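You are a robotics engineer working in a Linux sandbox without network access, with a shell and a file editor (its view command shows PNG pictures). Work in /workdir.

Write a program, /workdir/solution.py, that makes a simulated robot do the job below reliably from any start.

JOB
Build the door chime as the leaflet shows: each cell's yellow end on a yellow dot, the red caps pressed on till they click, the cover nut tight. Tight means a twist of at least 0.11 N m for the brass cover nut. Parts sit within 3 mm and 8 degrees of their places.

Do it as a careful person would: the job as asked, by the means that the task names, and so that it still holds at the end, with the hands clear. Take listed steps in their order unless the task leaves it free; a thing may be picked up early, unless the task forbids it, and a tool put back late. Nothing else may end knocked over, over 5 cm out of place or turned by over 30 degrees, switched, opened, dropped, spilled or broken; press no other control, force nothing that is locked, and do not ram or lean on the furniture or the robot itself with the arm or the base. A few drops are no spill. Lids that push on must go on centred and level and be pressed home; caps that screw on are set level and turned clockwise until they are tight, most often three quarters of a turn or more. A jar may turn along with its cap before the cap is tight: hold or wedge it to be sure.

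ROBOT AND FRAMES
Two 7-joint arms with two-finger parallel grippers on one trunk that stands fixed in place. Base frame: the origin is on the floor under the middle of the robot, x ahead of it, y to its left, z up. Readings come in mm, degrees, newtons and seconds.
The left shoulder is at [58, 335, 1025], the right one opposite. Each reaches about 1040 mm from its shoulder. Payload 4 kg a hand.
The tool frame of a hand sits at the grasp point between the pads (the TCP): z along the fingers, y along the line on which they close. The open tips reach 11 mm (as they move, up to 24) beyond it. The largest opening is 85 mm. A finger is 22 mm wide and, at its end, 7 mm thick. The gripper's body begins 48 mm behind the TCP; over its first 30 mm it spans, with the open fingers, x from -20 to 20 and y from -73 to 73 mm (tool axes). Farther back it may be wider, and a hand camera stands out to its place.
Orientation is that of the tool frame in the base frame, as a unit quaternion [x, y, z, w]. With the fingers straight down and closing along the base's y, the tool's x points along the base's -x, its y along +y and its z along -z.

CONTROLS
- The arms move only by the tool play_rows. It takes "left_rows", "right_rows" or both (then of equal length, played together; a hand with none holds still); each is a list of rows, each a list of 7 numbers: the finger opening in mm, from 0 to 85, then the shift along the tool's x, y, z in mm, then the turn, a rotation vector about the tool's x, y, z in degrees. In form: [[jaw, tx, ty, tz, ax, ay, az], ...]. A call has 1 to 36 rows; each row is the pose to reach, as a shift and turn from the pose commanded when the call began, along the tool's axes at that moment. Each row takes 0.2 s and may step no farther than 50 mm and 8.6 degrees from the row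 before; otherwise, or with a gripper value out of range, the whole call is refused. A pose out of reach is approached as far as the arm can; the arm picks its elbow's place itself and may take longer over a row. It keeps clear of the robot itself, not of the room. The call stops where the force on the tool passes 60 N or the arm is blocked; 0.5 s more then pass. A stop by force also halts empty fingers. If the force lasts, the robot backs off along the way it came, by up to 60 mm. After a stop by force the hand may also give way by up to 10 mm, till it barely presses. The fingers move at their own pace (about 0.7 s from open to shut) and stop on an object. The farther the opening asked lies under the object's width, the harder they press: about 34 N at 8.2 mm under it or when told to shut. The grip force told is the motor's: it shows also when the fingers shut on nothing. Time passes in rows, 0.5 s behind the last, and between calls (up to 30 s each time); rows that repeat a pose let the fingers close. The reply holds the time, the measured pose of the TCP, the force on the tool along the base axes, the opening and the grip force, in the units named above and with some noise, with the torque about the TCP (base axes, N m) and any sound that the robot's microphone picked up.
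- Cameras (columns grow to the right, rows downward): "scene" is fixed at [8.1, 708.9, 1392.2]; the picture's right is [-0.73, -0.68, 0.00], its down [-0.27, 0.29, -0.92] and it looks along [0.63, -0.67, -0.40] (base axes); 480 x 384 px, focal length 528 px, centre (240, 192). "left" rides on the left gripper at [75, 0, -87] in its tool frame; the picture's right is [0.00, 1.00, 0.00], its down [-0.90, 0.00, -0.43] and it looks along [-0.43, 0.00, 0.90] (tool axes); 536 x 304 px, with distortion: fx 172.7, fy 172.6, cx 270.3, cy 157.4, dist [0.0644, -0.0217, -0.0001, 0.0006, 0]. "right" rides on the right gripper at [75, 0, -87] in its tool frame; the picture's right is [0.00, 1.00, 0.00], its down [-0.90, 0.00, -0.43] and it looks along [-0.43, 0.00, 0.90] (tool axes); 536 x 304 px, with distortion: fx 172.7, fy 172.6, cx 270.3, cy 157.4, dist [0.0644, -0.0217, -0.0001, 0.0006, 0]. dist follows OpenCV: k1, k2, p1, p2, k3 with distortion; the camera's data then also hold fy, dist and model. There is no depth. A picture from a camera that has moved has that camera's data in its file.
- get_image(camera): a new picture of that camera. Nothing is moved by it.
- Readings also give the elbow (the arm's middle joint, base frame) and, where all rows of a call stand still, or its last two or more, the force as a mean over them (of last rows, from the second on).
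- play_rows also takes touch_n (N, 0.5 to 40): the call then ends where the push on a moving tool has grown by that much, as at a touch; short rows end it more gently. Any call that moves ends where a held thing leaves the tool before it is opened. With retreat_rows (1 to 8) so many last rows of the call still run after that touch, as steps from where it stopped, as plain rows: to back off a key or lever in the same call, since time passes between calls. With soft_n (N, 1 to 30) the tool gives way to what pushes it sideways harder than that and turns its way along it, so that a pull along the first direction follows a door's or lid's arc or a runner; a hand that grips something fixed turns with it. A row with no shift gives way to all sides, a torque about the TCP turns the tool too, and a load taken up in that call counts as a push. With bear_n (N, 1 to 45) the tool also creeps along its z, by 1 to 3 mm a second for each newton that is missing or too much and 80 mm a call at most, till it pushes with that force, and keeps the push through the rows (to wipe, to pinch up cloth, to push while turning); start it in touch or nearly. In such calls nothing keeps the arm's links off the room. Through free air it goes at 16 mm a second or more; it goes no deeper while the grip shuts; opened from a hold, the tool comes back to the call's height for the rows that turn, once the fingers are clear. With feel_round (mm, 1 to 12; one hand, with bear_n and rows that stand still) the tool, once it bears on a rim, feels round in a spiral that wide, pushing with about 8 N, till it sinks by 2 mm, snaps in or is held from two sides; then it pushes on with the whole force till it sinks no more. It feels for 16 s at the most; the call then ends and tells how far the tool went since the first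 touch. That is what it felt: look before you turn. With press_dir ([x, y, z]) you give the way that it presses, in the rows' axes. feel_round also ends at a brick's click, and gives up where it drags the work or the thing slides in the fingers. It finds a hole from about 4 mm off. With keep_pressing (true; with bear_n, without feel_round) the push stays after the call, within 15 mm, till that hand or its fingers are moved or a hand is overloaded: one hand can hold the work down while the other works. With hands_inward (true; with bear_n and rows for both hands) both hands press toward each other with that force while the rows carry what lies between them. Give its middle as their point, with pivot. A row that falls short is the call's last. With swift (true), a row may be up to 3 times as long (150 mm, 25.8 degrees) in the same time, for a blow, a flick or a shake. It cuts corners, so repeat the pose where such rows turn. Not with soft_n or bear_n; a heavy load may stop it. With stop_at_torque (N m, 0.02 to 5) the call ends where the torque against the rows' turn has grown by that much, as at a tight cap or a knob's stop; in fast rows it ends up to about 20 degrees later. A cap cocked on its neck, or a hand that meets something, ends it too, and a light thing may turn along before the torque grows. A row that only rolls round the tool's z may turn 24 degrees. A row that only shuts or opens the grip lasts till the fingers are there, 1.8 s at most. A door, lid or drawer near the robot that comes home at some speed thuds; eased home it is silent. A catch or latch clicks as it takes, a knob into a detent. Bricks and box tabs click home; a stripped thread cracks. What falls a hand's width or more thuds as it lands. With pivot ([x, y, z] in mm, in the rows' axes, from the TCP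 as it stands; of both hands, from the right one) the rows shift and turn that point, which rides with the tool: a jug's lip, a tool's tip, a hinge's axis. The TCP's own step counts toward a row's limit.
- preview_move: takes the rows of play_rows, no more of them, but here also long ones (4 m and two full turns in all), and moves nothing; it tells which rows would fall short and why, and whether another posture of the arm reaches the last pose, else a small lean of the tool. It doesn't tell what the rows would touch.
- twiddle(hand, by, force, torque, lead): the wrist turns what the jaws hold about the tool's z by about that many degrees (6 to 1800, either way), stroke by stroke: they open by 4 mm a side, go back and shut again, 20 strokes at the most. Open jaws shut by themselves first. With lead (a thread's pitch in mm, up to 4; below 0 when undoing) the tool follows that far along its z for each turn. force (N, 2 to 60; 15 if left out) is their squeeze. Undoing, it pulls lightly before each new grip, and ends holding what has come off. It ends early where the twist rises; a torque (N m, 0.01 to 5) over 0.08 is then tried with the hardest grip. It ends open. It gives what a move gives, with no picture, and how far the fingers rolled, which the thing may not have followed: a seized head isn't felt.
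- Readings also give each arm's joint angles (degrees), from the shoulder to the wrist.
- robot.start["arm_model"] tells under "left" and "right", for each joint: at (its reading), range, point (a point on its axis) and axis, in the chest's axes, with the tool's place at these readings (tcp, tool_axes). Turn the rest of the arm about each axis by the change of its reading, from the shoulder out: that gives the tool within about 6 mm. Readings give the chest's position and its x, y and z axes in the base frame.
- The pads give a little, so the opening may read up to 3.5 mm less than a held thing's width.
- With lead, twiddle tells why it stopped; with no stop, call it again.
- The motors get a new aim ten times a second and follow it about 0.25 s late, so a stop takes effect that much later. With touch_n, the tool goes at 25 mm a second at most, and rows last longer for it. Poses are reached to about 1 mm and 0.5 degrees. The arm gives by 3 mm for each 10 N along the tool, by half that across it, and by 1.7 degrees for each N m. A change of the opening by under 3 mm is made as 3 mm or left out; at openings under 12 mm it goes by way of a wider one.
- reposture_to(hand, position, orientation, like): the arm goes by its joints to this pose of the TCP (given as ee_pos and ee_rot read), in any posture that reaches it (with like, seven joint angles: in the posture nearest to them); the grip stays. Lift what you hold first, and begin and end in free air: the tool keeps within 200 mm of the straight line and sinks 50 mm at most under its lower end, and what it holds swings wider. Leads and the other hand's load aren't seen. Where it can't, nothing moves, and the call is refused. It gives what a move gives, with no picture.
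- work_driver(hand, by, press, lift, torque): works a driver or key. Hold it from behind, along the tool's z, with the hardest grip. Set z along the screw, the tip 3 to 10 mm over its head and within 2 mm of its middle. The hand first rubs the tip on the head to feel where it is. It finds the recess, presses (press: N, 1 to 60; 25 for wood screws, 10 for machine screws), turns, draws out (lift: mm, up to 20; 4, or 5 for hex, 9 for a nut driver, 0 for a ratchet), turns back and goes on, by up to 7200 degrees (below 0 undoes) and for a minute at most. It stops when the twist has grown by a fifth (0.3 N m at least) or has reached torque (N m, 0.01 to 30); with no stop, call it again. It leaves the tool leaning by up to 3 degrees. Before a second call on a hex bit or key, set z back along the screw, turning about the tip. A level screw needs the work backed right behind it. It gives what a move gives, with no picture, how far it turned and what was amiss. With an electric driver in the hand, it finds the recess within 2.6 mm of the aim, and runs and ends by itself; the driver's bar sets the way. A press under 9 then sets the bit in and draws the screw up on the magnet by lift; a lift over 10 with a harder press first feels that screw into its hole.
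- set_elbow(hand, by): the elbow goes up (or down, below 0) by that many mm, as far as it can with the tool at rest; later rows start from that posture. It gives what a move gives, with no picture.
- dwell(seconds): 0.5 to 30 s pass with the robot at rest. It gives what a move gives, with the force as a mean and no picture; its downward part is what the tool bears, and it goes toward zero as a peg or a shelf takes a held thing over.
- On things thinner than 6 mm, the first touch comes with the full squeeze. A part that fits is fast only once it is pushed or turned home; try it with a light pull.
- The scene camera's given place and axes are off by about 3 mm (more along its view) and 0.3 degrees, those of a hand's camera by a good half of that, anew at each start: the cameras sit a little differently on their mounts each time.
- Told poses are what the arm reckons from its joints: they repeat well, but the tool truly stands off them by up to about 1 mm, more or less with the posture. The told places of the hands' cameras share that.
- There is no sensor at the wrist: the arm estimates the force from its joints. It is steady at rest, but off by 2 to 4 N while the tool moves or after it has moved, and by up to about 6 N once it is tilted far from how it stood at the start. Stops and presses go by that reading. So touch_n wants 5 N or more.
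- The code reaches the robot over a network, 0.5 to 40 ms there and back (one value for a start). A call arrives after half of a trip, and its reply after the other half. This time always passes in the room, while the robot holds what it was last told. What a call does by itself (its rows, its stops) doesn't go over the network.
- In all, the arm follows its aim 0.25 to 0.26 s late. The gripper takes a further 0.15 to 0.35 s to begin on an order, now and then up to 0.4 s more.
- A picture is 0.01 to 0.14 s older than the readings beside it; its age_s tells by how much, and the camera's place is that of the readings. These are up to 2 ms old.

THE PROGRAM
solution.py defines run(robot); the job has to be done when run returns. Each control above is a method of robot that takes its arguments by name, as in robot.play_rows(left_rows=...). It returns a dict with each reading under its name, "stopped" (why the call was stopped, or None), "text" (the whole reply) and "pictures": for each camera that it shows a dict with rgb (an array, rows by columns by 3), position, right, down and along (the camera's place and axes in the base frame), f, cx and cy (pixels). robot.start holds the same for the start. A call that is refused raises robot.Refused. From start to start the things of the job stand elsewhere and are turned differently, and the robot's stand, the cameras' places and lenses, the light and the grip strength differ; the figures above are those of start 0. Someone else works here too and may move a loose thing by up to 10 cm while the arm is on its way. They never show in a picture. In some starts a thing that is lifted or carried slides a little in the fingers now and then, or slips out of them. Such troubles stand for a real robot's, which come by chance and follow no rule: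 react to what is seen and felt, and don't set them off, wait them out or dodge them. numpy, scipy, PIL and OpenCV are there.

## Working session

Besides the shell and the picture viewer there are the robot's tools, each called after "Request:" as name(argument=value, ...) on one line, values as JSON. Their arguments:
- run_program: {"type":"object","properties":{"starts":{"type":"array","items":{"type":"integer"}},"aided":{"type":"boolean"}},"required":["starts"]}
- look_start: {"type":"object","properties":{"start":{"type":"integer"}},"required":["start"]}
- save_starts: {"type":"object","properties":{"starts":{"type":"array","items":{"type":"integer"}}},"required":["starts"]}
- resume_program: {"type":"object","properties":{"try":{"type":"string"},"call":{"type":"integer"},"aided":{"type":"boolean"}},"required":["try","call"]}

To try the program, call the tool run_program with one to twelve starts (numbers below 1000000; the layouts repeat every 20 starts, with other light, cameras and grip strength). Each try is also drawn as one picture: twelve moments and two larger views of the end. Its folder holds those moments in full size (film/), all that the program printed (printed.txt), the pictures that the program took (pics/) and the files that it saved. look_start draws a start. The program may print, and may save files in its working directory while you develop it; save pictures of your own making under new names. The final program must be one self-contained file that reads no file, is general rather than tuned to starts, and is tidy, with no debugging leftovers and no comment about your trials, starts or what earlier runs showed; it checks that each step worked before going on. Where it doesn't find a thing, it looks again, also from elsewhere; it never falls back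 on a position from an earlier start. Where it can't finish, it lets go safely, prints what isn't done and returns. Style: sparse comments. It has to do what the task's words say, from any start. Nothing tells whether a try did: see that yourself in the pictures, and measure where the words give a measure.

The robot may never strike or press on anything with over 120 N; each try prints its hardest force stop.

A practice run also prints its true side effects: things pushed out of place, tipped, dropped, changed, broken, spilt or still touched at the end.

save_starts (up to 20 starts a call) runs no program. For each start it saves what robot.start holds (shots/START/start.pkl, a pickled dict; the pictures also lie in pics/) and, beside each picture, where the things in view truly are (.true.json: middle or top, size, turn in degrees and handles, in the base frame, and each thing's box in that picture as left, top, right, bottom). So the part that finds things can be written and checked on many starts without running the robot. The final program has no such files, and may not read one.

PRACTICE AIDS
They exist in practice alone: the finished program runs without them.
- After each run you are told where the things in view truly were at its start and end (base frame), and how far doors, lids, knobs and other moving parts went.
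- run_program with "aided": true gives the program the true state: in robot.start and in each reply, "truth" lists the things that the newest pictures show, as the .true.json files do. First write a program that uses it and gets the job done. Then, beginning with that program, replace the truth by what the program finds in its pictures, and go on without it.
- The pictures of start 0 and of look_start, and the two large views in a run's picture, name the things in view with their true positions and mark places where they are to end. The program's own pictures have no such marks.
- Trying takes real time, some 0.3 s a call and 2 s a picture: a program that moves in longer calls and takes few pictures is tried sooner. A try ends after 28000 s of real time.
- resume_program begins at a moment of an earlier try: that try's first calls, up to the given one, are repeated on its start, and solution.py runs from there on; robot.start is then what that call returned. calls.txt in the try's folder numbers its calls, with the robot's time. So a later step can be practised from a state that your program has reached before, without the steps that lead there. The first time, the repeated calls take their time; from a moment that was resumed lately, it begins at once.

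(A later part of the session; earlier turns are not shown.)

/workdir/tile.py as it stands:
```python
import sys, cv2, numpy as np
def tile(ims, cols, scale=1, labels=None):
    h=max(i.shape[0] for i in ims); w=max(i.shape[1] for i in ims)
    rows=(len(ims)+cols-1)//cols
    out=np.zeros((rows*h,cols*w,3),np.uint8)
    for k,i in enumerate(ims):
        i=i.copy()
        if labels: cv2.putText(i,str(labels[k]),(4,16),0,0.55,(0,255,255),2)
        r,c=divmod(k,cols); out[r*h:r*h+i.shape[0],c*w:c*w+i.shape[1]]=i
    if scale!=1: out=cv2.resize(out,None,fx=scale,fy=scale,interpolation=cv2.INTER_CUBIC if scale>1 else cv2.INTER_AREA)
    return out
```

```bash
cd /workdir && cat src/c_hand.py && cat src/z_debug.py && cat build.sh res.sh an.sh sm.sh ed.py
```

```text
# ---------------------------------------------------------------- the arms

FLIP = np.diag([-1.0, 1.0, -1.0, 1.0])
REACH, WRIST = 722.0, 310.0


def raised(T, by):
    return pose(z=by) @ T


def envelope(gap):
    """Points on the outside of a hand: fingers, knuckles, body, wrist and camera."""
    g, t = gap / 2, tip_reach(gap)
    parts = [box(l, 2 * w, z, z) for l in (0, 22) for w, z in ((g, -t), (g + 7, -t), (g + 12, 12 - t))]
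    parts += [box(30, 2 * g + 64, 42 - t, 42 - t), box(40, g + 104, 50, 75)]
    parts += [cylinder(90, z, z)[::4] for z in range(90, 300, 40)]
    parts += [box(40, w, 70, 115, -78) for w in (0, 124)]
    return np.vstack(parts)


class Slipped(Exception):
    pass


class Hand:
    """One arm. Its poses are the TCP's, with z up the fingers and x away from the camera."""

    def __init__(self, robot, side):
        self.robot, self.side = robot, side
        self.sign = 1 if side == "left" else -1
        self.shoulder = np.array(robot.start["chest position"]) + [58, 335 * self.sign, 0]
        self.clicks = 0
        self.read(robot.start)
        self.aim, self.jaw = self.at, 85.0
        self.mount, self.wood, self.chime = np.zeros(6), None, None
        self.load = self.grip = self.origin = None

    def read(self, reply):
        tool = np.eye(4)
        tool[:3, :3] = Rotation.from_quat(reply[self.side + "_ee_rot"]).as_matrix()
        tool[:3, 3] = reply[self.side + "_ee_pos"]
        self.at = tool @ FLIP
        self.gap = reply[self.side + "_opening"]
        self.squeeze = reply[self.side + "_grasp_force"]
        self.force = np.array(reply[self.side + "_ft_force"])
        self.elbow = np.array(reply[self.side + "_elbow"])
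        self.clicks += any(line.startswith("heard") and ("snap" in line or "click" in line)
                           for line in reply["text"].splitlines())

    def holds(self, part):
        return self.squeeze > 2 and -5.5 < self.gap - part.width < 3

    def look(self):
        reply = self.robot.get_image(camera=self.side)
        view = View(reply["pictures"][self.side], self.mount, self.at @ FLIP, self.gap, self.wood)
        if self.wood is None:
            self.wood = view.wood
        keep(self, reply, view)  #D
        return view

    def slack(self, H):
        return REACH - np.linalg.norm(apply(H, [0, 0, WRIST]) - self.shoulder)

    def bearing(self, H):
        return np.degrees(np.arctan2(H[1, 3] - self.shoulder[1], H[0, 3] - self.shoulder[0]))

    def roll(self, H):
        """How far the last joint stands from its outer stop; it goes from about -10 to 335."""
        return wrap(self.sign * (yaw_of(H) - self.bearing(H)) - 160) + 160

    def strain(self, H):
        """A cost for a pose: beyond reach, across the trunk, near the last joint's stops."""
        roll = self.roll(H)
        return (2 * max(0, -self.slack(raised(H, 25))) + max(0, -self.sign * H[1, 3] - 130)
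                + 0.5 * max(0, 10 - roll, roll - 320) + 8 * max(0, -5 - roll, roll - 330)
                + abs(self.coordinates(H)[6]) / 30)

    def facing(self, H, yaw=0.0):
        """An upright pose at H's place, as near to this yaw as the last joint likes."""
        H = pose(*H[:3, 3], yaw)
        return H @ pose(yaw=self.sign * (np.clip(self.roll(H), 30, 320) - self.roll(H)))

    def leaned(self, H):
        """H, leaning outwards about the TCP as little as brings it within reach."""
        b = np.radians(self.bearing(H))
        axis = H[:3, :3].T @ [np.sin(b), -np.cos(b), 0]
        for angle in np.arange(0, 25, 0.5):
            leaning = H @ twist(np.r_[0, 0, 0, axis * angle])
            if self.slack(leaning) >= 0:
                break
        return leaning

    def coordinates(self, H):
        yaw = self.bearing(H) + self.sign * self.roll(H)
        return np.r_[H[:3, 3], untwist(inv(pose(*H[:3, 3], yaw)) @ H)[3:], yaw]

    def move(self, *goals, jaw=None, step=45.0, rest=0, **options):
        """Goes through the poses and stays for rest rows. Returns why it stopped, or None."""
        self.jaw = self.jaw if jaw is None else float(jaw)
        points = [self.coordinates(self.aim)]
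        for goal in goals or [self.aim]:
            a, b = points[-1], self.coordinates(goal)
            far, turn = np.linalg.norm((b - a)[:3]), np.linalg.norm((b - a)[3:6]) + abs(b[6] - a[6])
            if far > 0.02 or turn > 0.02 or len(points) == 1:
                points += list(np.linspace(a, b, 1 + int(np.ceil(max(far / step, turn / 8, 1))))[1:])
        points += points[-1:] * rest
        while len(points) > 1:
            count = sum(np.cumprod([abs(p[6] - points[0][6]) < 170 for p in points[1:37]]))
            way = [pose(*p[:3], p[6]) @ twist(np.r_[0, 0, 0, p[3:6]]) for p in points[1:count + 1]]
            rows = [[self.jaw, *map(float, untwist(FLIP @ inv(self.aim) @ H @ FLIP))] for H in way]
            reply = self.robot.play_rows(**{self.side + "_rows": rows}, **options)
            self.read(reply)
            miss = untwist(inv(way[-1]) @ self.at)
            trace(self, way[-1], reply, options)  #D
            if self.load and not self.holds(self.load):
                self.aim, self.load = self.at, None
                raise Slipped
            if reply["stopped"]:
                self.aim = self.at
                return reply["stopped"]
            if np.linalg.norm(self.force) > 10:
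                self.aim = way[-1]
            else:
                self.aim = self.at if np.abs(miss).max() > 2.5 else way[-1] @ twist(miss / 2)
            points = [self.coordinates(self.aim)] + points[count + 1:]
        return None

    def splay(self):
        """How far the elbow stands out of the upright plane through shoulder and wrist."""
        x, y, _ = apply(self.at, [0, 0, WRIST]) - self.shoulder
        return self.sign * (self.elbow - self.shoulder) @ [-y, x, 0] / np.hypot(x, y)

    def raise_elbow(self):
        """Keeps the elbow away from the walls."""
        if self.splay() > 45:
            reply = self.robot.set_elbow(hand=self.side, by=60)
            self.read(reply)
            self.aim = self.at
            trace(self, self.aim, reply, "ELBOW")  #D

    def set_jaw(self, jaw):
        self.load = None
        self.move(jaw=jaw, rest=2)

    def rise(self, by, **options):
        return self.move(self.leaned(raised(self.aim, by)), **options)

    def twiddle(self, by, torque):
        """Turns a nut clockwise. Tells whether the twist rose to the torque."""
        reply = self.robot.twiddle(hand=self.side, by=by, force=15, torque=torque, lead=1.0)
        self.read(reply)
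        self.aim, self.jaw = self.at, self.gap
        trace(self, self.aim, reply, "TWIDDLE")  #D
        return "rose to the torque" in (reply["stopped"] or "")


import pickle, time, sys
np.set_printoptions(precision=2, suppress=True, linewidth=220)
_t0 = time.time(); _n = [0, 0]; TAG = ['']; _f = open('log.txt', 'w')
def log(*a):
    print(f"[{time.time() - _t0:4.0f} c{_n[1]}]", *[round(float(x), 2) if isinstance(x, (float, np.floating)) else x for x in a], file=_f); _f.flush()
def keep(hand, reply, view):
    _n[0] += 1; _n[1] += 1
    d = dict(picture=reply["pictures"][hand.side], mount=hand.mount, tool=view.tool, gap=view.gap, wood=hand.wood, side=hand.side, chime=hand.chime, tag=TAG[0], truth=reply.get('truth'))
    d['picture'] = dict(d['picture']); d['picture']['rgb'] = cv2.imencode('.png', np.ascontiguousarray(d['picture']['rgb']))[1].tobytes()
    pickle.dump(d, open(f"v{_n[0]:03d}.pkl", "wb")); view.n = _n[0]
    log(f"  view {_n[0]} {hand.side} {TAG[0]}")
def trace(hand, goal, reply, options):
    _n[1] += 1
    C = hand.chime if hand.chime is not None else np.eye(4)
    sound = [l for l in reply["text"].split("\n") if ':' not in l or not l.startswith(('time', 'left', 'right', 'chest', 'head pan', 'stops so far'))]
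    log(f"    {hand.side[0]} at", (inv(C) @ hand.at)[:3, 3], f"yaw {yaw_of(hand.at):.0f} tilt {tilt_of(hand.at):.1f} err", C[:3, :3].T @ (hand.at[:3, 3] - goal[:3, 3]), "F", C[:3, :3].T @ hand.force, "gap", hand.gap, hand.squeeze,
        f"j7 {reply[hand.side + '_joint angles'][6]:.0f} spl {hand.splay():.0f}", options or '', ' | '.join(s[:200].replace('the force on the tool changed by as much as was asked; the commanded pose now lies on the row\'s line, as far along as the tool got', 'TOUCH') for s in sound))
OFF = {}

STATE = None
import io, base64, zlib
class _P(pickle.Pickler):
    def persistent_id(self, o):
        if isinstance(o, Part): return o.name
        if o is _robot[0]: return 'robot'
        if o is Hand: return 'Hand'
class _U(pickle.Unpickler):
    def persistent_load(self, n): return _robot[0] if n == 'robot' else Hand if n == 'Hand' else next(p for p in KIT if p.name == n)
_robot = [None]
def dump(job, left):
    _robot[0] = job.robot
    d = {k: v for k, v in vars(job).items() if k not in ('left', 'right', 'active', 'robot')}
    f = io.BytesIO(); _P(f).dump((left, d, vars(job.left), vars(job.right), job.active and job.active.side, list(_n)))
    open(f'state{_n[1]}.bin', 'wb').write(f.getvalue())
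def restore(job):
    if STATE is None: return 0
    _robot[0] = job.robot
    left, d, l, r, a, n = _U(io.BytesIO(zlib.decompress(base64.b64decode(STATE)))).load()
    vars(job).update(d); vars(job.left).update(l); vars(job.right).update(r); job.active = a and getattr(job, a); _n[:] = n
    return left
_read0, _init0 = Hand.read, Hand.__init__
def _init(self, robot, side):
    if STATE is None: return _init0(self, robot, side)
    self.robot = robot
Hand.__init__ = _init
#!/bin/bash
# ./build.sh [final] [extra.py]
cd /workdir
if [ "$1" = final ]; then cat src/a_*.py src/b_*.py src/c_*.py src/d_*.py | grep -v '#D$' | sed -E 's/^    (.*)  #F$/\1/' > solution.py
else cat src/a_*.py src/b_*.py src/c_*.py src/d_*.py src/z_debug.py $@ > solution.py; fi
python3 -m py_compile solution.py && wc -l solution.py
#!/bin/bash
# res.sh RUN CALL [extra.py] : dev build that resumes with runs/RUN/stateCALL.bin (then resume_program(try=RUN, call=CALL))
cd /workdir
python3 -c "import base64,zlib;print('STATE =',base64.b64encode(zlib.compress(open('runs/$1/state$2.bin','rb').read())))" > xs.py
./build.sh xs.py $3
#!/bin/bash
# an.sh RUN : anomalies only
awk '{ if ($0 ~ /\] STEP/) {step=$NF; n++} ; sub(/^\[ *[0-9]+ /,"[") ; gsub(/ +/," ");
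 if ($0 ~ /\] (STALL|SLIPPED|NOT |PUT BACK|not seen|TIPPED|ERECT)/ || $0 ~ /passed its limit|blocked|left the tool|thud|crack/ ) print n, step, substr($0,1,'${2:-150}') }' runs/$1/log.txt | sed -E 's/err \[[^]]*\]//'
#!/bin/bash
# sm.sh RUN : compact summary
grep -E "\] (STEP|held|DOWN|STALL|PRESSED|SLIPPED|NOT PLACED|PUT BACK|not seen|plan|chime|seen|mount)|heard|left the tool|TWIDDLE|blocked|passes|force stop" runs/$1/log.txt | sed -E 's/^\[ *[0-9]+ (c[0-9]+)\] /\1 /; s/ +/ /g; s/err \[[^]]*\]//; s/-0\. /0 /g; s/ 0\. / 0 /g' | cut -c1-${2:-150}
def sub(f,a,b):
    s=open(f).read(); assert s.count(a)==1,(f,a,s.count(a)); open(f,'w').write(s.replace(a,b))
def between(f,a,b,new):
    s=open(f).read(); i=s.index(a); j=s.index(b,i); open(f,'w').write(s[:i]+new+s[j:])
A,B,C,D='src/a_vision.py','src/b_parts.py','src/c_hand.py','src/d_job.py'
```

```bash
cd /workdir && cat src/a_vision.py src/b_parts.py
```

```text
"""Builds the door chime: cells, clamp, coil, grommets, tone bars, caps, cover, nut.

Lengths are in mm, angles in degrees, poses are 4x4 matrices. A part's frame has its
origin in the middle of its underside. The chime's frame is that of its base plate:
x towards the coil's end, y towards the long bar, z up from the bench.
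"""
import copy
from dataclasses import dataclass
from functools import partial

import cv2
import numpy as np
from scipy import ndimage
from scipy.spatial.transform import Rotation


# ---------------------------------------------------------------- geometry

def pose(x=0.0, y=0.0, z=0.0, yaw=0.0):
    T = np.eye(4)
    T[:3, :3] = Rotation.from_euler("z", yaw, degrees=True).as_matrix()
    T[:3, 3] = x, y, z
    return T


def twist(v):
    """The pose of a shift v[:3] and a rotation vector v[3:6]."""
    T = np.eye(4)
    T[:3, :3] = Rotation.from_rotvec(np.array(v[3:6], float), degrees=True).as_matrix()
    T[:3, 3] = v[:3]
    return T


def untwist(T):
    return np.r_[T[:3, 3], Rotation.from_matrix(T[:3, :3]).as_rotvec(degrees=True)]


def inv(T):
    return np.linalg.inv(T)


def apply(T, points):
    return np.asarray(points, float) @ T[:3, :3].T + T[:3, 3]


def yaw_of(T):
    return float(np.degrees(np.arctan2(T[1, 0], T[0, 0])))


def tilt_of(T):
    return float(np.degrees(np.arccos(np.clip(T[2, 2], -1, 1))))


def wrap(angle, period=360.0):
    return (angle + period / 2) % period - period / 2


def apart(A, B):
    return float(np.hypot(*(A[:2, 3] - B[:2, 3])))


def box(length, width, z0, z1, x=0.0, y=0.0):
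    return np.array([[x + i * length / 2, y + j * width / 2, z]
                     for z in {z0, z1} for i in (-1, 1) for j in (-1, 1)], float)


def rounded(length, width, z0, z1, r, x=0.0):
    rings = [(r * (1 - np.cos(a)), r * (1 - np.sin(a))) for a in np.radians([0, 30, 60, 90])]
    return np.vstack([box(length - 2 * d, width - 2 * d, z0 + h, z1 - h, x) for d, h in rings])


def cylinder(diameter, z0, z1, x=0.0, y=0.0):
    a = np.linspace(0, 2 * np.pi, 32, endpoint=False)
    ring = np.c_[x + np.cos(a) * diameter / 2, y + np.sin(a) * diameter / 2]
    return np.vstack([np.c_[ring, np.full(len(a), z)] for z in {z0, z1}])


def rod(diameter, x0, x1, z):
    return cylinder(diameter, x0, x1)[:, ::-1] + [0, 0, z]


# ---------------------------------------------------------------- pictures

# Mixes of red, green and blue (each relative to the bench's wood) in which a material stands out.
TINTS = {"white": (-1, 0, 1), "brass": (-1.5, 2, -0.5), "red": (1, -1, 0), "cell": (-1, 2, -1),
         "dark": (-1, 0, 0), "blue": (-1, 0, 0.6), "light": (0, 1, 0), "shade": (0, -1, 0),
         "not brass": (1.5, -2, 0.5)}


def ramp(value, low, high):
    return np.clip((value - low) / (high - low), 0, 1)


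def likeness(colour, material):
    """From 0 to 1, how much colours (relative to the wood) look like a material."""
    r, g, b = np.moveaxis(np.maximum(colour, 0.01), -1, 0)
    warm, yellow = np.log(r / g), np.log(g / b)
    tests = {
        "wood": lambda: ramp(abs(warm), 0.22, 0.12) * ramp(yellow, -0.35, -0.2) * ramp(r, 0.2, 0.35),
        "white": lambda: ramp(yellow, -0.1, -0.25) * ramp(g, 0.55, 0.8) * ramp(warm, -0.6, -0.45),
        "dark": lambda: ramp(r, 0.45, 0.3) * ramp(warm, -0.6, -0.4) * ramp(yellow, 0.9, 0.5),
        "red": lambda: ramp(warm, 0.22, 0.42) * ramp(yellow, 0.9, 0.6) * ramp(r, 0.12, 0.22),
        "orange": lambda: ramp(warm, 0.2, 0.35) * ramp(yellow, 0.3, 0.6) * ramp(r, 0.25, 0.4),
        "brown": lambda: ramp(warm, 0.08, 0.18) * ramp(g, 0.7, 0.5),
        "blue": lambda: ramp(warm, -0.35, -0.6) * ramp(yellow, -0.4, -0.7),
        "green": lambda: ramp(warm, -0.35, -0.65) * ramp(yellow, -0.55, -0.35),
        "brass": lambda: (ramp(yellow - 11 * warm, 0.35, 0.65) * ramp(yellow, 0.25, 0.45)
                          * ramp(warm, -0.45, -0.3) * ramp(r, 0.2, 0.35)),
    }
    return tests[material]().astype(np.float32)


def tip_reach(gap):
    """How far the fingertips stand beyond the TCP."""
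    return float(np.interp(gap, [0, 20, 30, 40, 60, 85], [24, 24, 23.3, 22.3, 18.7, 11]))


def gripper_solids(gap):
    g, t = gap / 2, tip_reach(gap)
    solids = [box(40, 80, -70, -48)]
    for s in (-1, 1):
        solids.append(box(22, 12, t - 42, t - 3, 0, s * (g + 6)))
        solids.append(np.vstack([box(26, 33, t - 40, t - 40, 0, s * (g + 16.5)),
                                 box(36, 55 + g / 3, -62, -62, 0, s * (36 + g / 6))]))
    return solids


class View:
    """A hand camera's picture, with the camera's corrected pose."""

    def __init__(self, picture, mount, tool, gap, wood=None):
        self.told = np.eye(4)
        axes = np.c_[picture["right"], picture["down"], picture["along"]]
        self.told[:3, :3] = Rotation.from_matrix(axes).as_matrix()
        self.told[:3, 3] = picture["position"]
        self.place(mount)
        self.tool, self.gap = tool, gap
        self.focal = np.array([picture["f"], picture.get("fy", picture["f"])])
        self.centre = np.array([picture["cx"], picture["cy"]])
        self.dist = np.array(picture.get("dist", np.zeros(5)), float)
        self.rgb = np.asarray(picture["rgb"], np.float32)[..., :3]
        self.clear = np.pad(np.ones(np.subtract(self.rgb.shape[:2], 4), np.uint8), 2)
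        self.hide(apply(tool, solid) for solid in gripper_solids(gap))
        self.wood = self.wood_colour(wood)
        self.colour = (self.rgb + 4) / (self.wood + 4)

    def place(self, mount):
        self.camera = self.told @ twist(mount)
        self.eye = self.camera[:3, 3]

    def hide(self, solids):
        for solid in solids:
            outline = cv2.convexHull(self.project(solid).round().astype(np.int32))
            cv2.fillConvexPoly(self.clear, outline, 0)

    def without(self, solids):
        other = copy.copy(self)
        other.clear = self.clear.copy()
        other.hide(solids)
        return other

    def wood_colour(self, guess):
        pixels = self.rgb[self.clear > 0][::5] + 4
        hue = np.log(pixels[:, :2] / pixels[:, 1:])
        usable = (pixels[:, 0] > 60) & (pixels[:, 0] < 254)
        if guess is None:
            aim, span = np.array([0.3, 0.7]), np.array([0.15, 0.35])
        else:
            aim, span = np.log((guess[:2] + 4) / (guess[1:] + 4)), np.array([0.06, 0.2])
        alike = usable & (np.abs(hue - aim) < span).all(1)
        if alike.sum() < 1000 and guess is not None:
            return guess
        return (np.median(pixels[alike if alike.any() else usable], axis=0) - 4).astype(np.float32)

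    def flat(self, points):
        p = (np.asarray(points, float) - self.eye) @ self.camera[:3, :3]
        return p[..., :2] / np.maximum(p[..., 2:], 1.0)

    def project(self, points):
        q = self.flat(points)
        x, y = q[..., 0], q[..., 1]
        k1, k2, p1, p2, k3 = self.dist
        r = np.minimum(x * x + y * y, 3.3)
        g = 1 + r * (k1 + r * (k2 + r * k3))
        bent = np.stack([x * g + 2 * p1 * x * y + p2 * (r + 2 * x * x),
                         y * g + 2 * p2 * x * y + p1 * (r + 2 * y * y)], -1)
        return np.clip(bent * self.focal + self.centre, -3000, 3000)

    def sample(self, image, pixels, method=cv2.INTER_LINEAR):
        pixels = np.asarray(pixels, np.float32)
        return cv2.remap(image, pixels[..., 0], pixels[..., 1], method)

    def tint(self, name):
        return self.colour @ np.array(TINTS[name], np.float32)

    def colours_at(self, points):
        """Colours at a grid of points, and whether each is in sight."""
        pixels = self.project(points)
        return self.sample(self.colour, pixels), self.sample(self.clear, pixels, cv2.INTER_NEAREST) > 0


def find_edges(view, shape, T, reach):
    """Looks across the outlines of a shape's solids for the picture's edges.

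    Returns the outline points (in the shape's frame), their outward normals and the
    edges' places (in the picture), and a weight for each."""
    found = []
    for tint in sorted({tint for _, tint in shape}):
        points, tangents = [], []
        for solid in (s for s, t in shape if t == tint):
            flat = view.flat(apply(T, solid)) * view.focal
            ring = cv2.convexHull(flat.astype(np.float32), returnPoints=False)[:, 0]
            a, b = ring, np.roll(ring, -1)
            lengths = np.linalg.norm(flat[b] - flat[a], axis=1) + 1e-9
            ends = np.cumsum(lengths)
            count = int(np.clip(ends[-1] / 2, 16, 400))
            along = (np.arange(count) + 0.5) * ends[-1] / count
            k = np.searchsorted(ends, along)
            step = solid[b[k]] - solid[a[k]]
            points.append(solid[b[k]] - step * ((ends[k] - along) / lengths[k])[:, None])
            tangents.append(step / np.linalg.norm(step, axis=1, keepdims=True))
        points, tangents = np.vstack(points), np.vstack(tangents)
        pixels = view.project(apply(T, points))
        d = view.project(apply(T, points + 0.2 * tangents)) - pixels
        normals = np.c_[d[:, 1], -d[:, 0]] / (np.linalg.norm(d, axis=1, keepdims=True) + 1e-12)
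        offsets = np.arange(-reach - 1.5, reach + 1.51, 0.25)
        lines = pixels[:, None] + offsets[None, :, None] * normals[:, None]
        near = lines[:, np.abs(offsets) <= 1.5]
        seen = view.sample(view.clear, near, cv2.INTER_NEAREST).all(1)
        profile = view.sample(view.tint(tint), lines, cv2.INTER_CUBIC)
        drop = -4 * ndimage.gaussian_filter1d(profile, 2.5, axis=1, order=1, mode="nearest")
        drop *= view.sample(view.clear, lines, cv2.INTER_NEAREST)
        best = 6 + np.argmax((drop * (1 - 0.4 * (offsets / reach) ** 2))[:, 6:-6], axis=1)
        before, peak, after = (drop[np.arange(len(best)), best + i] for i in (-1, 0, 1))
        fine = 0.5 * (after - before) / np.maximum(2 * peak - before - after, 1e-6)
        edges = pixels + normals * (offsets[best] + 0.25 * np.clip(fine, -3, 3))[:, None]
        usual = np.percentile(peak[seen], 70) if seen.any() else 1.0
        weight = np.clip(peak / max(0.7 * usual, 0.04), 0, 1) ** 2 * (peak > 0.02) * (np.abs(fine) < 3)
        found.append([part[seen] for part in (points, normals, edges, weight)])
    return [np.concatenate(parts) for parts in zip(*found)]


def solve(misses, weights, x, prior, spread, scale):
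    """Robust Gauss-Newton steps; returns the estimate and its standard deviations."""
    for _ in range(4):
        r = misses(x)
        J = np.stack([(misses(x + 0.01 * e) - r) / 0.01 for e in np.eye(len(x))], 1)
        w = 3 * weights / (1 + (r / scale) ** 2) ** 2
        H = J.T @ (J * w[:, None]) + np.diag(1 / spread ** 2)
        x = x - np.linalg.solve(H, J.T @ (w * r) + (x - prior) / spread ** 2)
    return x, np.sqrt(np.diag(np.linalg.inv(H)))


class Fit:
    """The pose near T at which a shape's outlines lie on the edges in the views.

    spread tells how far it may differ from T along and about the shape's own axes."""

    def __init__(self, views, shape, T, spread, reach=6):
        spread = np.r_[np.maximum(spread, 1e-3), 0.3]
        x = np.zeros(7)
        for span in (reach, reach, (reach + 2) / 2, 2, 1.5):
            edges = [find_edges(view, shape, T @ twist(x), span) for view in views]
            weights = np.concatenate([e[3] for e in edges])

            def misses(x):
                at = T @ twist(x)
                return np.concatenate([((view.project(apply(at, points)) - seen) * normals).sum(1) + x[6]
                                       for view, (points, normals, seen, _) in zip(views, edges)])

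            x, sigma = solve(misses, weights, x, np.zeros(7), spread, max(0.5, span - 1))
        self.pose, self.sigma, self.swell = T @ twist(x), sigma[:6], x[6]
        good = (np.abs(misses(x)) < 0.7) & (weights > 0.2)
        self.support = int(good.sum())
        self.score = self.support / max(len(good), 8)


# ---------------------------------------------------------------- the kit

PLATE_TOP, BED_TOP, COLLAR_TOP, PIN_TOP, STUD_TOP = 8.0, 11.0, 14.0, 36.0, 59.3
CRADLES = (-72.0, -44.0, -16.0, 12.0)
DOT_Y = 18.5
PINS = ((-56.0, 45.0), (56.0, 45.0), (-40.0, -45.0), (40.0, -45.0))
STUD_X = 58.0


@dataclass(eq=False)
class Part:
    name: str
    size: tuple          # length, width, height
    shape: list          # convex solids, each with the tint that shows its outline
    patch: tuple         # what is searched for: material, length, width, x, z, margin
    marks: tuple = ()    # materials that show at points on its top
    period: int = 360    # the turn after which it looks the same, 0 if round
    rests: tuple = (0,)  # heights at which it may lie
    tips: float = 1.5    # where the fingertips go, over its underside
    width: float = 14.0  # what the fingers then span
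    grip_x: float = 0.0
    squeeze: float = 9.0                      # how far under its width the fingers are sent
    play: tuple = (2, 0.3, 0, 0, 0, 0)        # how it may be off in the fingers

    @property
    def turns(self):
        return range(0, 360, 180 if self.period else 15)

    def grip(self, yaw, pitch):
        """A hand's pose, in the part's frame, as it holds the part."""
        tips = pose(self.grip_x, 0, self.tips + 11 * abs(np.sin(np.radians(pitch))), yaw)
        return tips @ twist([0, 0, 0, 0, -pitch, 0]) @ pose(z=tip_reach(self.width))


def holes(diameter, x, z, tint):
    return [(cylinder(diameter, z, z, side * x), tint) for side in (-1, 1)]


def tone_bar(name, length, x):
    return Part(name, (length, 20, 4), [(box(length, 20, 4, 4), "brass")] + holes(6.5, x, 4, "not brass"),
                ("brass", length, 20, 0, 4, 4), period=180, rests=(12, 0), tips=-1.5, width=20,
                play=(2, 0.5, 1, 1, 2, 1))


PLATE = Part("base", (230, 125, 8), [(rounded(230, 125, 0, PLATE_TOP, 1.5), "white")],
             ("white", 230, 125, 0, 6, 8), period=180)
CELL = Part("cell", (50, 14.2, 14.2), [(rod(13.1, -24.3, 24.3, 7.1), "cell")],
            ("green", 34, 14, -8, 7, 6), (("brass", [(15, 0, 14), (20, 0, 14)]),),
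            rests=(5.4, 0), tips=3.5, width=14.2)
CLAMP = Part("clamp", (158, 14, 9), [(box(158, 14, 0, 9), "blue")],
             ("blue", 158, 14, 0, 5, 6), period=180, rests=(12, 0), tips=1.5, play=(2, 0.5, 0.3, 0.3, 1, 1))
COIL = Part("coil", (62, 28, 30),
            [(box(33, 25.5, 29, 29), "red")] + [(rod(4, 21 * end, 31 * end, 19.5), "white") for end in (-1, 1)],
            ("orange", 28, 28, 0, 22, 12), period=180, tips=17, width=26)
GROMMET = Part("grommet", (14, 14, 10), [(cylinder(13, 0.5, 9.5), "dark")],
               ("dark", 14, 14, 0, 5, 7), period=0, squeeze=5)
LONG_BAR = tone_bar("long bar", 190, 56)
SHORT_BAR = tone_bar("short bar", 156, 40)
CAP = Part("cap", (14, 14, 12), [(np.vstack([cylinder(13, 0, 11), cylinder(11, 12, 12)]), "red")],
           ("red", 14, 14, 0, 6, 8), period=0)
COVER = Part("cover", (230, 125, 51),
             [(rounded(95.5, 24, 36, 51, 2.5, -26), "light")]
             + [(box(3.75, 25.75, 39, 39, 12 * i - 89.5, y), "dark") for i in range(16) for y in (-39, 39)],
             ("white", 95, 24, -26, 48, 10),
             (("brown", [(x, y, 39) for x in (40, 75, 105) for y in (-18, 18)]),
              ("brown", [(-100, y, 39) for y in (-18, 0, 18)])), tips=41, width=24, grip_x=-5,
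             play=(2, 0.5, 1, 1, 2, 1))
NUT = Part("nut", (22, 22, 14), [(cylinder(22.3, 14, 14), "brass"), (cylinder(6, 14, 14), "not brass")],
           ("brass", 22, 22, 0, 14, 6), period=0, tips=4, width=22)


def solids_of(part, T, margin=2.0):
    length, width, height = part.size
    return apply(T, box(length + 2 * margin, width + 2 * margin, 0, height + margin))


# ---------------------------------------------------------------- finding things

def patch_scores(like, seen, length, width, margin, pitch):
    """How well a rectangle along the map's rows is filled, and its surroundings are not."""
    def mean(l, w, x=0.0, y=0.0):
        size = (int(l / pitch) | 1, int(w / pitch) | 1)
        value = (cv2.blur(like, size) + 0.03) / (cv2.blur(seen, size) + 0.06)
        return np.roll(value, (-round(y / pitch), -round(x / pitch)), (0, 1))

    end = min(0.7 * width, length / 3)
    inner = [mean(0.7 * length, 0.7 * width)]
    if length > 1.5 * width:
        inner += [mean(end, 0.7 * width, s * (length - end - 4) / 2) for s in (-1, 1)]
    outer = [mean(6, width, s * (length / 2 + margin + 3)) for s in (-1, 1)]
    outer += [mean(length, 6, 0, s * (width / 2 + margin + 3)) for s in (-1, 1)]
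    whole = mean(length + 2, width + 2)
    return 0.6 * (np.min(inner, axis=0) - np.max(outer, axis=0)) + 0.4 * whole


def candidates(view, part, centre, radius):
    """For each place around centre where the part's patch shows, the rough poses it may have."""
    material, length, width, x, z, margin = part.patch
    pitch = 2.0 if width < 50 else 4.0
    n = int((radius + length / 2 + 20) / pitch)
    X, Y = np.meshgrid(*[np.arange(-n, n + 1) * pitch] * 2)
    colour, seen = view.colours_at(np.dstack([X, Y, np.full_like(X, z)]) + centre)
    maps = np.dstack([likeness(colour, material) * seen, seen]).astype(np.float32)
    best, turn = np.zeros(X.shape, np.float32), np.zeros(X.shape)
    for yaw in np.arange(0, 180, max(3, 500 // length)) if length > width else [0]:
        M = cv2.getRotationMatrix2D((n, n), float(yaw), 1)
        turned = cv2.warpAffine(maps, M, X.shape)
        score = patch_scores(*cv2.split(turned), length, width, margin, pitch)
        score = cv2.warpAffine(score, M, X.shape, flags=cv2.WARP_INVERSE_MAP)
        turn[score > best] = yaw
        best = np.maximum(best, score)
    best[np.hypot(X, Y) > radius] = 0
    found = []
    while best.max() > 0.45 and len(found) < 8:
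        k = np.unravel_index(best.argmax(), best.shape)
        flips = range(0, part.period or 1, 180 if length > width else 20)
        found.append([pose(*centre + [X[k], Y[k], 0], turn[k] + flip) @ pose(-x) for flip in flips])
        best[np.hypot(X - X[k], Y - Y[k]) < max(width, 0.3 * length)] = 0
    return found


def share(view, material, points):
    """How much the points that are in sight look like the material; 0.5 if none is."""
    colour, seen = view.colours_at(np.asarray(points)[None])
    return float(likeness(colour, material)[seen].mean()) if seen.any() else 0.5


def shows(view, part, T):
    """Whether the part's colours show where they would if it were at T."""
    material, length, width, x, z, _ = part.patch
    patch = np.vstack([box(k * length, width / 2, z, z, x) for k in (0.4, 0.5, 0.6)])
    return all(share(view, material, apply(T, points)) > 0.4 for material, points in ((material, patch), *part.marks))


def lying(views, part, T, reach=6, rise=0.0):
    spread = [6, 6, rise, 0, 0, 6 if part.period else 0]
    if part is COVER:
        T, reach = Fit(views, part.shape[:1], T, spread, 2 * reach).pose, 2
    return Fit(views, part.shape, T, spread, reach)


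def sightings(view, part, centre, radius):
    """The fits of this part that the view shows lying around centre, a point on the bench."""
    fits = []
    for poses in candidates(view, part, centre + [0, 0, part.rests[0]], radius):
        tried = [lying([view], part, T, 4) for T in poses
                 if all(share(view, material, apply(T, points)) > 0.4 for material, points in part.marks)]
        fits += sorted((fit for fit in tried if fit.score > 0.35), key=lambda fit: fit.score)[-1:]
    return fits


def fit_mount(views, T):
    """The camera's offset on its mount and the plate's pose that agree best with all views."""
    spread = np.array([2.5, 2.5, 2.5, 0.2, 0.2, 0.2, 5, 5, 0.1, 0.1, 0.1, 3, 0.3])
    x = np.zeros(13)

    def placed(x):
        for view in views:
            view.place(x[:6])
        return T @ twist(x[6:12])

    def misses(x):
        at = placed(x)
        return np.concatenate([((view.project(apply(at, points)) - seen) * normals).sum(1) + x[12]
                               for view, (points, normals, seen, _) in zip(views, edges)])

    for span in (8, 6, 4, 2, 1.5, 1.5):
        edges = [find_edges(view, PLATE.shape, placed(x), span) for view in views]
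        x, _ = solve(misses, np.concatenate([e[3] for e in edges]), x, np.zeros(13), spread, max(0.5, span - 1))
    at = placed(x)
    return x[:6], pose(*at[:3, 3], yaw_of(at))
```

```bash
cd /workdir; cat t6.py; cat t9.py; cat t20.py; ls runs | tail -30; nproc
```

```text
import glob,pickle,time,sys
for f in sorted(glob.glob('src/[abcd]_*.py')): exec(compile(open(f).read(),f,'exec'))
from tile import tile
np.set_printoptions(precision=2,suppress=True,linewidth=200)
def log(*a): print(*a)
def load(run,n,mount=None):
    d=pickle.load(open(glob.glob(f'runs/{run}*')[0]+f'/v{n:03d}.pkl','rb')); p=d['picture']; p['rgb']=cv2.imdecode(np.frombuffer(p['rgb'],np.uint8),1)
    v=View(p,d['mount'] if mount is None else mount,d['tool'],d['gap'],d['wood']); v.d=d; v.n=n; v.C=d['chime']; return v
def draw(v,items=(),sc=2,reach=1.5,mask=True):
    im=cv2.resize(v.rgb[...,::-1].astype(np.uint8),None,fx=sc,fy=sc,interpolation=cv2.INTER_CUBIC)
    if mask:
        cs,_=cv2.findContours(cv2.resize(v.clear,None,fx=sc,fy=sc,interpolation=cv2.INTER_NEAREST),cv2.RETR_LIST,cv2.CHAIN_APPROX_NONE); cv2.drawContours(im,cs,-1,(255,0,255),1)
    for shape,T in items:
        p,n,ed,w=find_edges(v,shape,T,reach); uv=v.project(apply(T,p))
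        for a,b,k in zip(uv,ed,w):
            ok=np.linalg.norm(a-b)<.7 and k>.2
            cv2.circle(im,tuple(np.round((a+.5)*sc-.5).astype(int)),1 if sc>2 else 0,(0,255,0) if ok else (0,0,255),-1)
    return np.ascontiguousarray(im[::-1,::-1])
if __name__=='__main__':
    run=sys.argv[1]; sc=float(sys.argv[2]); cols=int(sys.argv[3]); ns=[int(a) for a in sys.argv[4:]]
    cv2.imwrite('mine/o.png',tile([draw(load(run,n),sc=sc,mask=False) for n in ns],cols,1,ns))
from t6 import *
def crop(v,items,P,sc=4,w=60,h=45):
    im=draw(v,items,sc)[::-1,::-1]; u,r=((v.project(P)+.5)*sc).astype(int); u=np.clip(u,w*sc,im.shape[1]-w*sc); r=np.clip(r,h*sc,im.shape[0]-h*sc)
    return np.ascontiguousarray(im[r-h*sc:r+h*sc,u-w*sc:u+w*sc][::-1,::-1])
if __name__=='__main__':
  ims=[]
  for run,n,part,c in [('007_start14',17,CELL,(626,150)),('007_start14',15,CELL,(626,150)),('007_start6',17,CELL,(460,250)),('007_start14',9,COVER,(783,-325)),('007_start14',7,COVER,(783,-325)),('007_start14',9,COIL,(660,-245)),('007_start14',8,COIL,(660,-245)),('007_start6',9,COIL,(520,-225)),('007_start14',9,NUT,(660,-380)),('007_start14',8,NUT,(660,-380)),('007_start6',6,NUT,(332,-52)),('007_start6',2,NUT,(332,-52))]:
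    v=load(run,n); cs=candidates(v,part,np.r_[c,905.+part.rests[0]],100 if part is CELL else 40); items=[]
    for T in cs:
        f=lying([v],part,T,4); m=[round(share(v,a,apply(T,p)),2) for a,p in part.marks]
        print(run,n,part.name,T[:2,3],round(yaw_of(T)),m,'->',f.pose[:2,3],round(yaw_of(f.pose)),round(f.score,2))
        if all(x>.4 for x in m): items.append((part.shape,f.pose))
    P=np.r_[c,915.]; ims.append(crop(v,items,P,w=58))
    l=v.rgb.copy(); v.rgb=np.dstack([likeness(v.colour,part.patch[0])*255]*3); ims.append(crop(v,[],P,w=58))
  cv2.imwrite('mine/o.png',tile(ims,6,0.7))
from t9 import *
ims=[]
for run,n in [('012_start12',k) for k in (63,64,65,68,69,70,71,78,82,83)]+[('012_start11',116)]:
    v=load(run,n); im=draw(v,[],2,mask=False)[100:500,336:736] if n<100 else cv2.resize(draw(v,[],2,mask=False),(705,400))[:,150:550]; cv2.putText(im,str(n)+v.d['tag'],(5,20),0,.6,(0,255,255),2) if im.flags['C_CONTIGUOUS'] else None; ims.append(np.ascontiguousarray(im))
cv2.imwrite('mine/o.png',tile(ims,4,1.0,[63,64,65,68,69,70,71,78,82,83,116]))
v=load('012_start11',116); T=v.tool@FLIP@inv(COVER.grip(0,0)); f=Fit([v],COVER.shape,T,COVER.play,4)
material, length, width, x, z, _ = COVER.patch
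patch = np.vstack([box(k * length, width / 2, z, z, x) for k in (0.4, 0.5, 0.6)])
for m,p in ((material,patch),*COVER.marks):
    c,s=v.colours_at(apply(f.pose,p)[None]); print(m,share(v,m,apply(f.pose,p)),s.sum(),c[s][:4])
010_start13
010_start16
010_start4
011_start11
011_start17
011_start7
011_start9
012_start0
012_start10
012_start11
012_start12
012_start17
012_start6
012_start7
012_start9
013_start12
013_start9
014_start11
014_start9
015_start11
015_start9
016_start11
016_start7
016_start9
017_start0
017_start10
017_start12
017_start17
017_start6
017_start7
2
```

```bash
cd /workdir && for s in 0 6 7 10 12; do echo == $s; ./an.sh 017_start$s 170 | head -14; cat runs/017_start$s/printed.txt | tail -3; done
```

```text
== 0
3 cells [c101] l at [-0.06 39.84 99.29] yaw 0 tilt 0.9  F [-0.4 -0.5 0. ] gap 6.0 0.0 j7 143 spl 21 stopped in row 10 (left hand): the held thing left the 
3 cells [c101] SLIPPED cell
6 coil [c178] PUT BACK coil
6 coil [c197] STALL coil 0 [ 0.07 -0.5 5.3 ] [-1.3 -1.1 0.4]
14 caps [c365] l at [56. 46.21 64.39] yaw 1 tilt 2.6  F [-0.24 -2.6 3. ] gap 0.0 27.9 j7 142 spl 9 stopped in row 13 (left hand): the arm was blocked; the com
17 cover [c419] PUT BACK cover
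17 cover [c433] PUT BACK cover
17 cover [c451] PUT BACK cover
17 cover [c469] PUT BACK cover
17 cover [c488] PUT BACK cover
17 cover [c506] PUT BACK cover
Stopped: the cover did not go into its place. Not done: cover, nut.
== 6
6 coil [c171] STALL coil 0 [-0.68 -0.53 5.5 ] [-0.4 -0.9 0.4]
17 cover [c409] NOT PLACED
Stopped: no cover could be found and picked up. Not done: cover, nut.
== 7
13 caps [c323] NOT PLACED
13 caps [c341] STALL cap 0 [ 0.62 0.85 11.5 ] [-0.5 -0.1 -0.9]
13 caps [c343] STALL cap 1 [-1.39 -0.44 11.4 ] [-0.1 1.7 0.3]
13 caps [c345] STALL cap 2 [ 1.02 0.94 11.6 ] [-0.4 2.2 0.5]
13 caps [c354] STALL cap 0 [ 0.39 -0.02 11. ] [-0.6 0.7 0. ]
13 caps [c356] STALL cap 1 [ 0.39 1.68 10.9 ] [-1.4 0.4 -2.3]
13 caps [c358] STALL cap 2 [ 0.69 -0.32 11.1 ] [-0.3 0.8 0. ]
13 caps [c367] STALL cap 0 [-0.23 0.02 10.9 ] [ 0.3 0.6 -0.1]
13 caps [c369] STALL cap 1 [ 0.67 -0.18 11.1 ] [ 1.4 1.4 -0.2]
13 caps [c371] STALL cap 2 [-0.73 0.52 11. ] [ 0.2 1. -0.1]
13 caps [c373] PUT BACK cap
13 caps [c390] STALL cap 0 [ 0.21 -0.03 12.5 ] [ 0.2 -0.2 -0.2]
13 caps [c392] STALL cap 1 [ 0.11 0.17 12.5 ] [-0.4 0.2 -0.3]
13 caps [c394] STALL cap 2 [-1.08 0.68 12.5 ] [-0.3 0.8 0. ]
Stopped: the cap did not go into its place. Not done: caps, cover, nut.
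== 10
6 coil [c159] not seen
8 grommets [c213] SLIPPED grommet
13 caps [c335] r at [-56.76 46.21 64.4 ] yaw 0 tilt 1.8  F [ 2.2 -0.61 4.3 ] gap 0.0 29.2 j7 139 spl 43 stopped in row 12 (right hand): the force on the too
16 caps [c396] PUT BACK cap
Stopped: the chime's base went out of sight. Not done: caps, cover, nut.
== 12
6 coil [c170] STALL coil 0 [ 0.23 -0.03 6.7 ] [ 0.6 -0.1 1.1]
12 bar [c282] r at [217.95 -33.91 93.4 ] yaw -97 tilt 0.2  F [1.4 0.49 0.1 ] gap 10.8 0.1 j7 66 spl 2 stopped in row 3 (right hand): the held thing left
12 bar [c282] SLIPPED short bar
16 caps [c387] PUT BACK cap
Stopped: row 1 steps farther than a row can; nothing moved. Not done: caps, cover, nut.
```

```bash
cd /workdir && awk '/STEP/{n++} n==1' runs/017_start0/log.txt | sed -E 's/^\[ *[0-9]+ (c[0-9]+)\] /\1 /; s/ +/ /g' | cut -c1-220
```

```text
c48 STEP cells
c48 plan cell left 0.01 [-211.45 52.49 5.4 ] [ 0. 0. 27.5 0. 0. 0. ]
c49 l at [-211.8 51.26 65.19] yaw 0 tilt 0.1 err [ 0.2 0.43 -0.4 ] F [0.3 1.2 1. ] gap 24.0 0.1 j7 159 spl 35 
c50 view 19 left hover cell
c50 seen [ 0.45 0.38 -0. 0. -0. -0.12] [0.96875]
c51 l at [-212.6 50.16 47.99] yaw 0 tilt 0.1 err [-0.22 -1.11 0.4 ] F [ 0.2 0.4 -1.1] gap 24.0 0.0 j7 159 spl 36 
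c52 l at [-212.3 51.56 32.59] yaw 0 tilt 0.0 err [ 0.08 0.29 -0.3 ] F [-0.5 -0.4 0.2] gap 24.0 0.1 j7 159 spl 36 {'touch_n': 7} 
c53 l at [-212.3 51.56 32.49] yaw 0 tilt 0.0 err [ 0.04 0.15 -0.25] F [-0.3 -0.4 0.5] gap 14.0 23.4 j7 159 spl 36 
c54 l at [-212.5 51.26 45.19] yaw 0 tilt 0.2 err [-0.18 -0.23 0.58] F [-1.1 -0.4 -0.7] gap 14.0 23.9 j7 159 spl 36 
c55 l at [ 0.71 40.3 99.19] yaw 0 tilt 1.3 err [ 0.71 0.3 -0.81] F [ 0.2 -0.1 0.1] gap 14.0 24.0 j7 144 spl 20 
c56 view 20 left offer cell
c56 chime [-0.02 -0.23 -0.04] 0.97 343 [0.06 0.04 0.03] -0.02
c56 held [ 0.85 0.06 -0. -0. 0. -0. ] 0.82 27 [0.21 0.14 0. 0. 0. 0. ] True
c57 l at [-71.97 -2.13 59.39] yaw 0 tilt 7.2 err [-0.03 -0.08 0.52] F [ 1. 1.4 -0.1] gap 14.0 24.2 j7 141 spl 35 
c58 l at [-71.77 -2.03 55.59] yaw -0 tilt 7.1 err [ 0.17 0.02 -0.28] F [ 0.3 -0.1 -0.2] gap 14.0 23.9 j7 141 spl 35 
c59 l at [-71.97 -2.03 53.59] yaw -0 tilt 7.1 err [-0.03 0.02 0.22] F [0.3 0.8 0. ] gap 14.0 23.8 j7 141 spl 35 
c60 l at [-71.87 -1.83 52.29] yaw -0 tilt 7.1 err [0.07 0.22 0.92] F [ 0.3 0.5 -0.7] gap 14.0 24.0 j7 141 spl 35 
c61 l at [-71.77 -1.63 47.19] yaw 0 tilt 7.1 err [0.17 0.42 0.32] F [ 0. -1.4 0.9] gap 14.0 23.8 j7 141 spl 35 
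c62 l at [-71.77 -2.23 43.79] yaw -0 tilt 0.3 err [0.17 0.33 2.69] F [-0.6 -1.1 3.3] gap 14.0 24.4 j7 145 spl 34 
c63 l at [-71.57 -1.63 39.89] yaw 0 tilt 0.6 err [0.37 0.93 7.79] F [ 1.1 -0.8 14.7] gap 14.0 24.0 j7 145 spl 35 {'touch_n': 25} 
c63 DOWN cell [0.37 0.93 1.79] [-0.8 -1.1 14.7]
c64 l at [-71.57 -1.63 39.89] yaw 0 tilt 0.7 err [0. 0. 0.] F [1.7 1.3 5.4] gap 14.0 24.3 j7 145 spl 35 
c65 l at [-71.47 -1.43 38.79] yaw 0 tilt 0.6 err [ 0.1 0.2 -1.1] F [0.7 0.6 1.4] gap 18.0 0.1 j7 145 spl 36 
c66 l at [-72.27 -2.23 59.49] yaw 0 tilt 0.6 err [-0.75 -0.7 -2.55] F [-0.3 -0.4 -0.4] gap 18.0 0.1 j7 145 spl 35 
c67 view 21 left placed cell
c68 l at [-72.17 -0.23 62.89] yaw 0 tilt 0.1 err [-0.17 -0.23 -0.31] F [-1.2 -0. 0.1] gap 0.0 27.0 j7 145 spl 34 
c69 l at [-71.57 0.27 50.69] yaw 0 tilt 0.2 err [ 0.43 0.27 13.83] F [ 0.2 -0.9 1.5] gap 0.0 24.4 j7 144 spl 35 {'touch_n': 20} stopped in row 11 (left hand): TOUCH
c69 PRESSED 20 1.49 [-0.9 -0.2 1.5] 0
c70 l at [-71.97 -0.33 62.49] yaw 0 tilt 0.1 err [ 0.03 -0.33 -0.71] F [ 0.1 -0.3 -0.6] gap 0.0 27.0 j7 145 spl 35 
```

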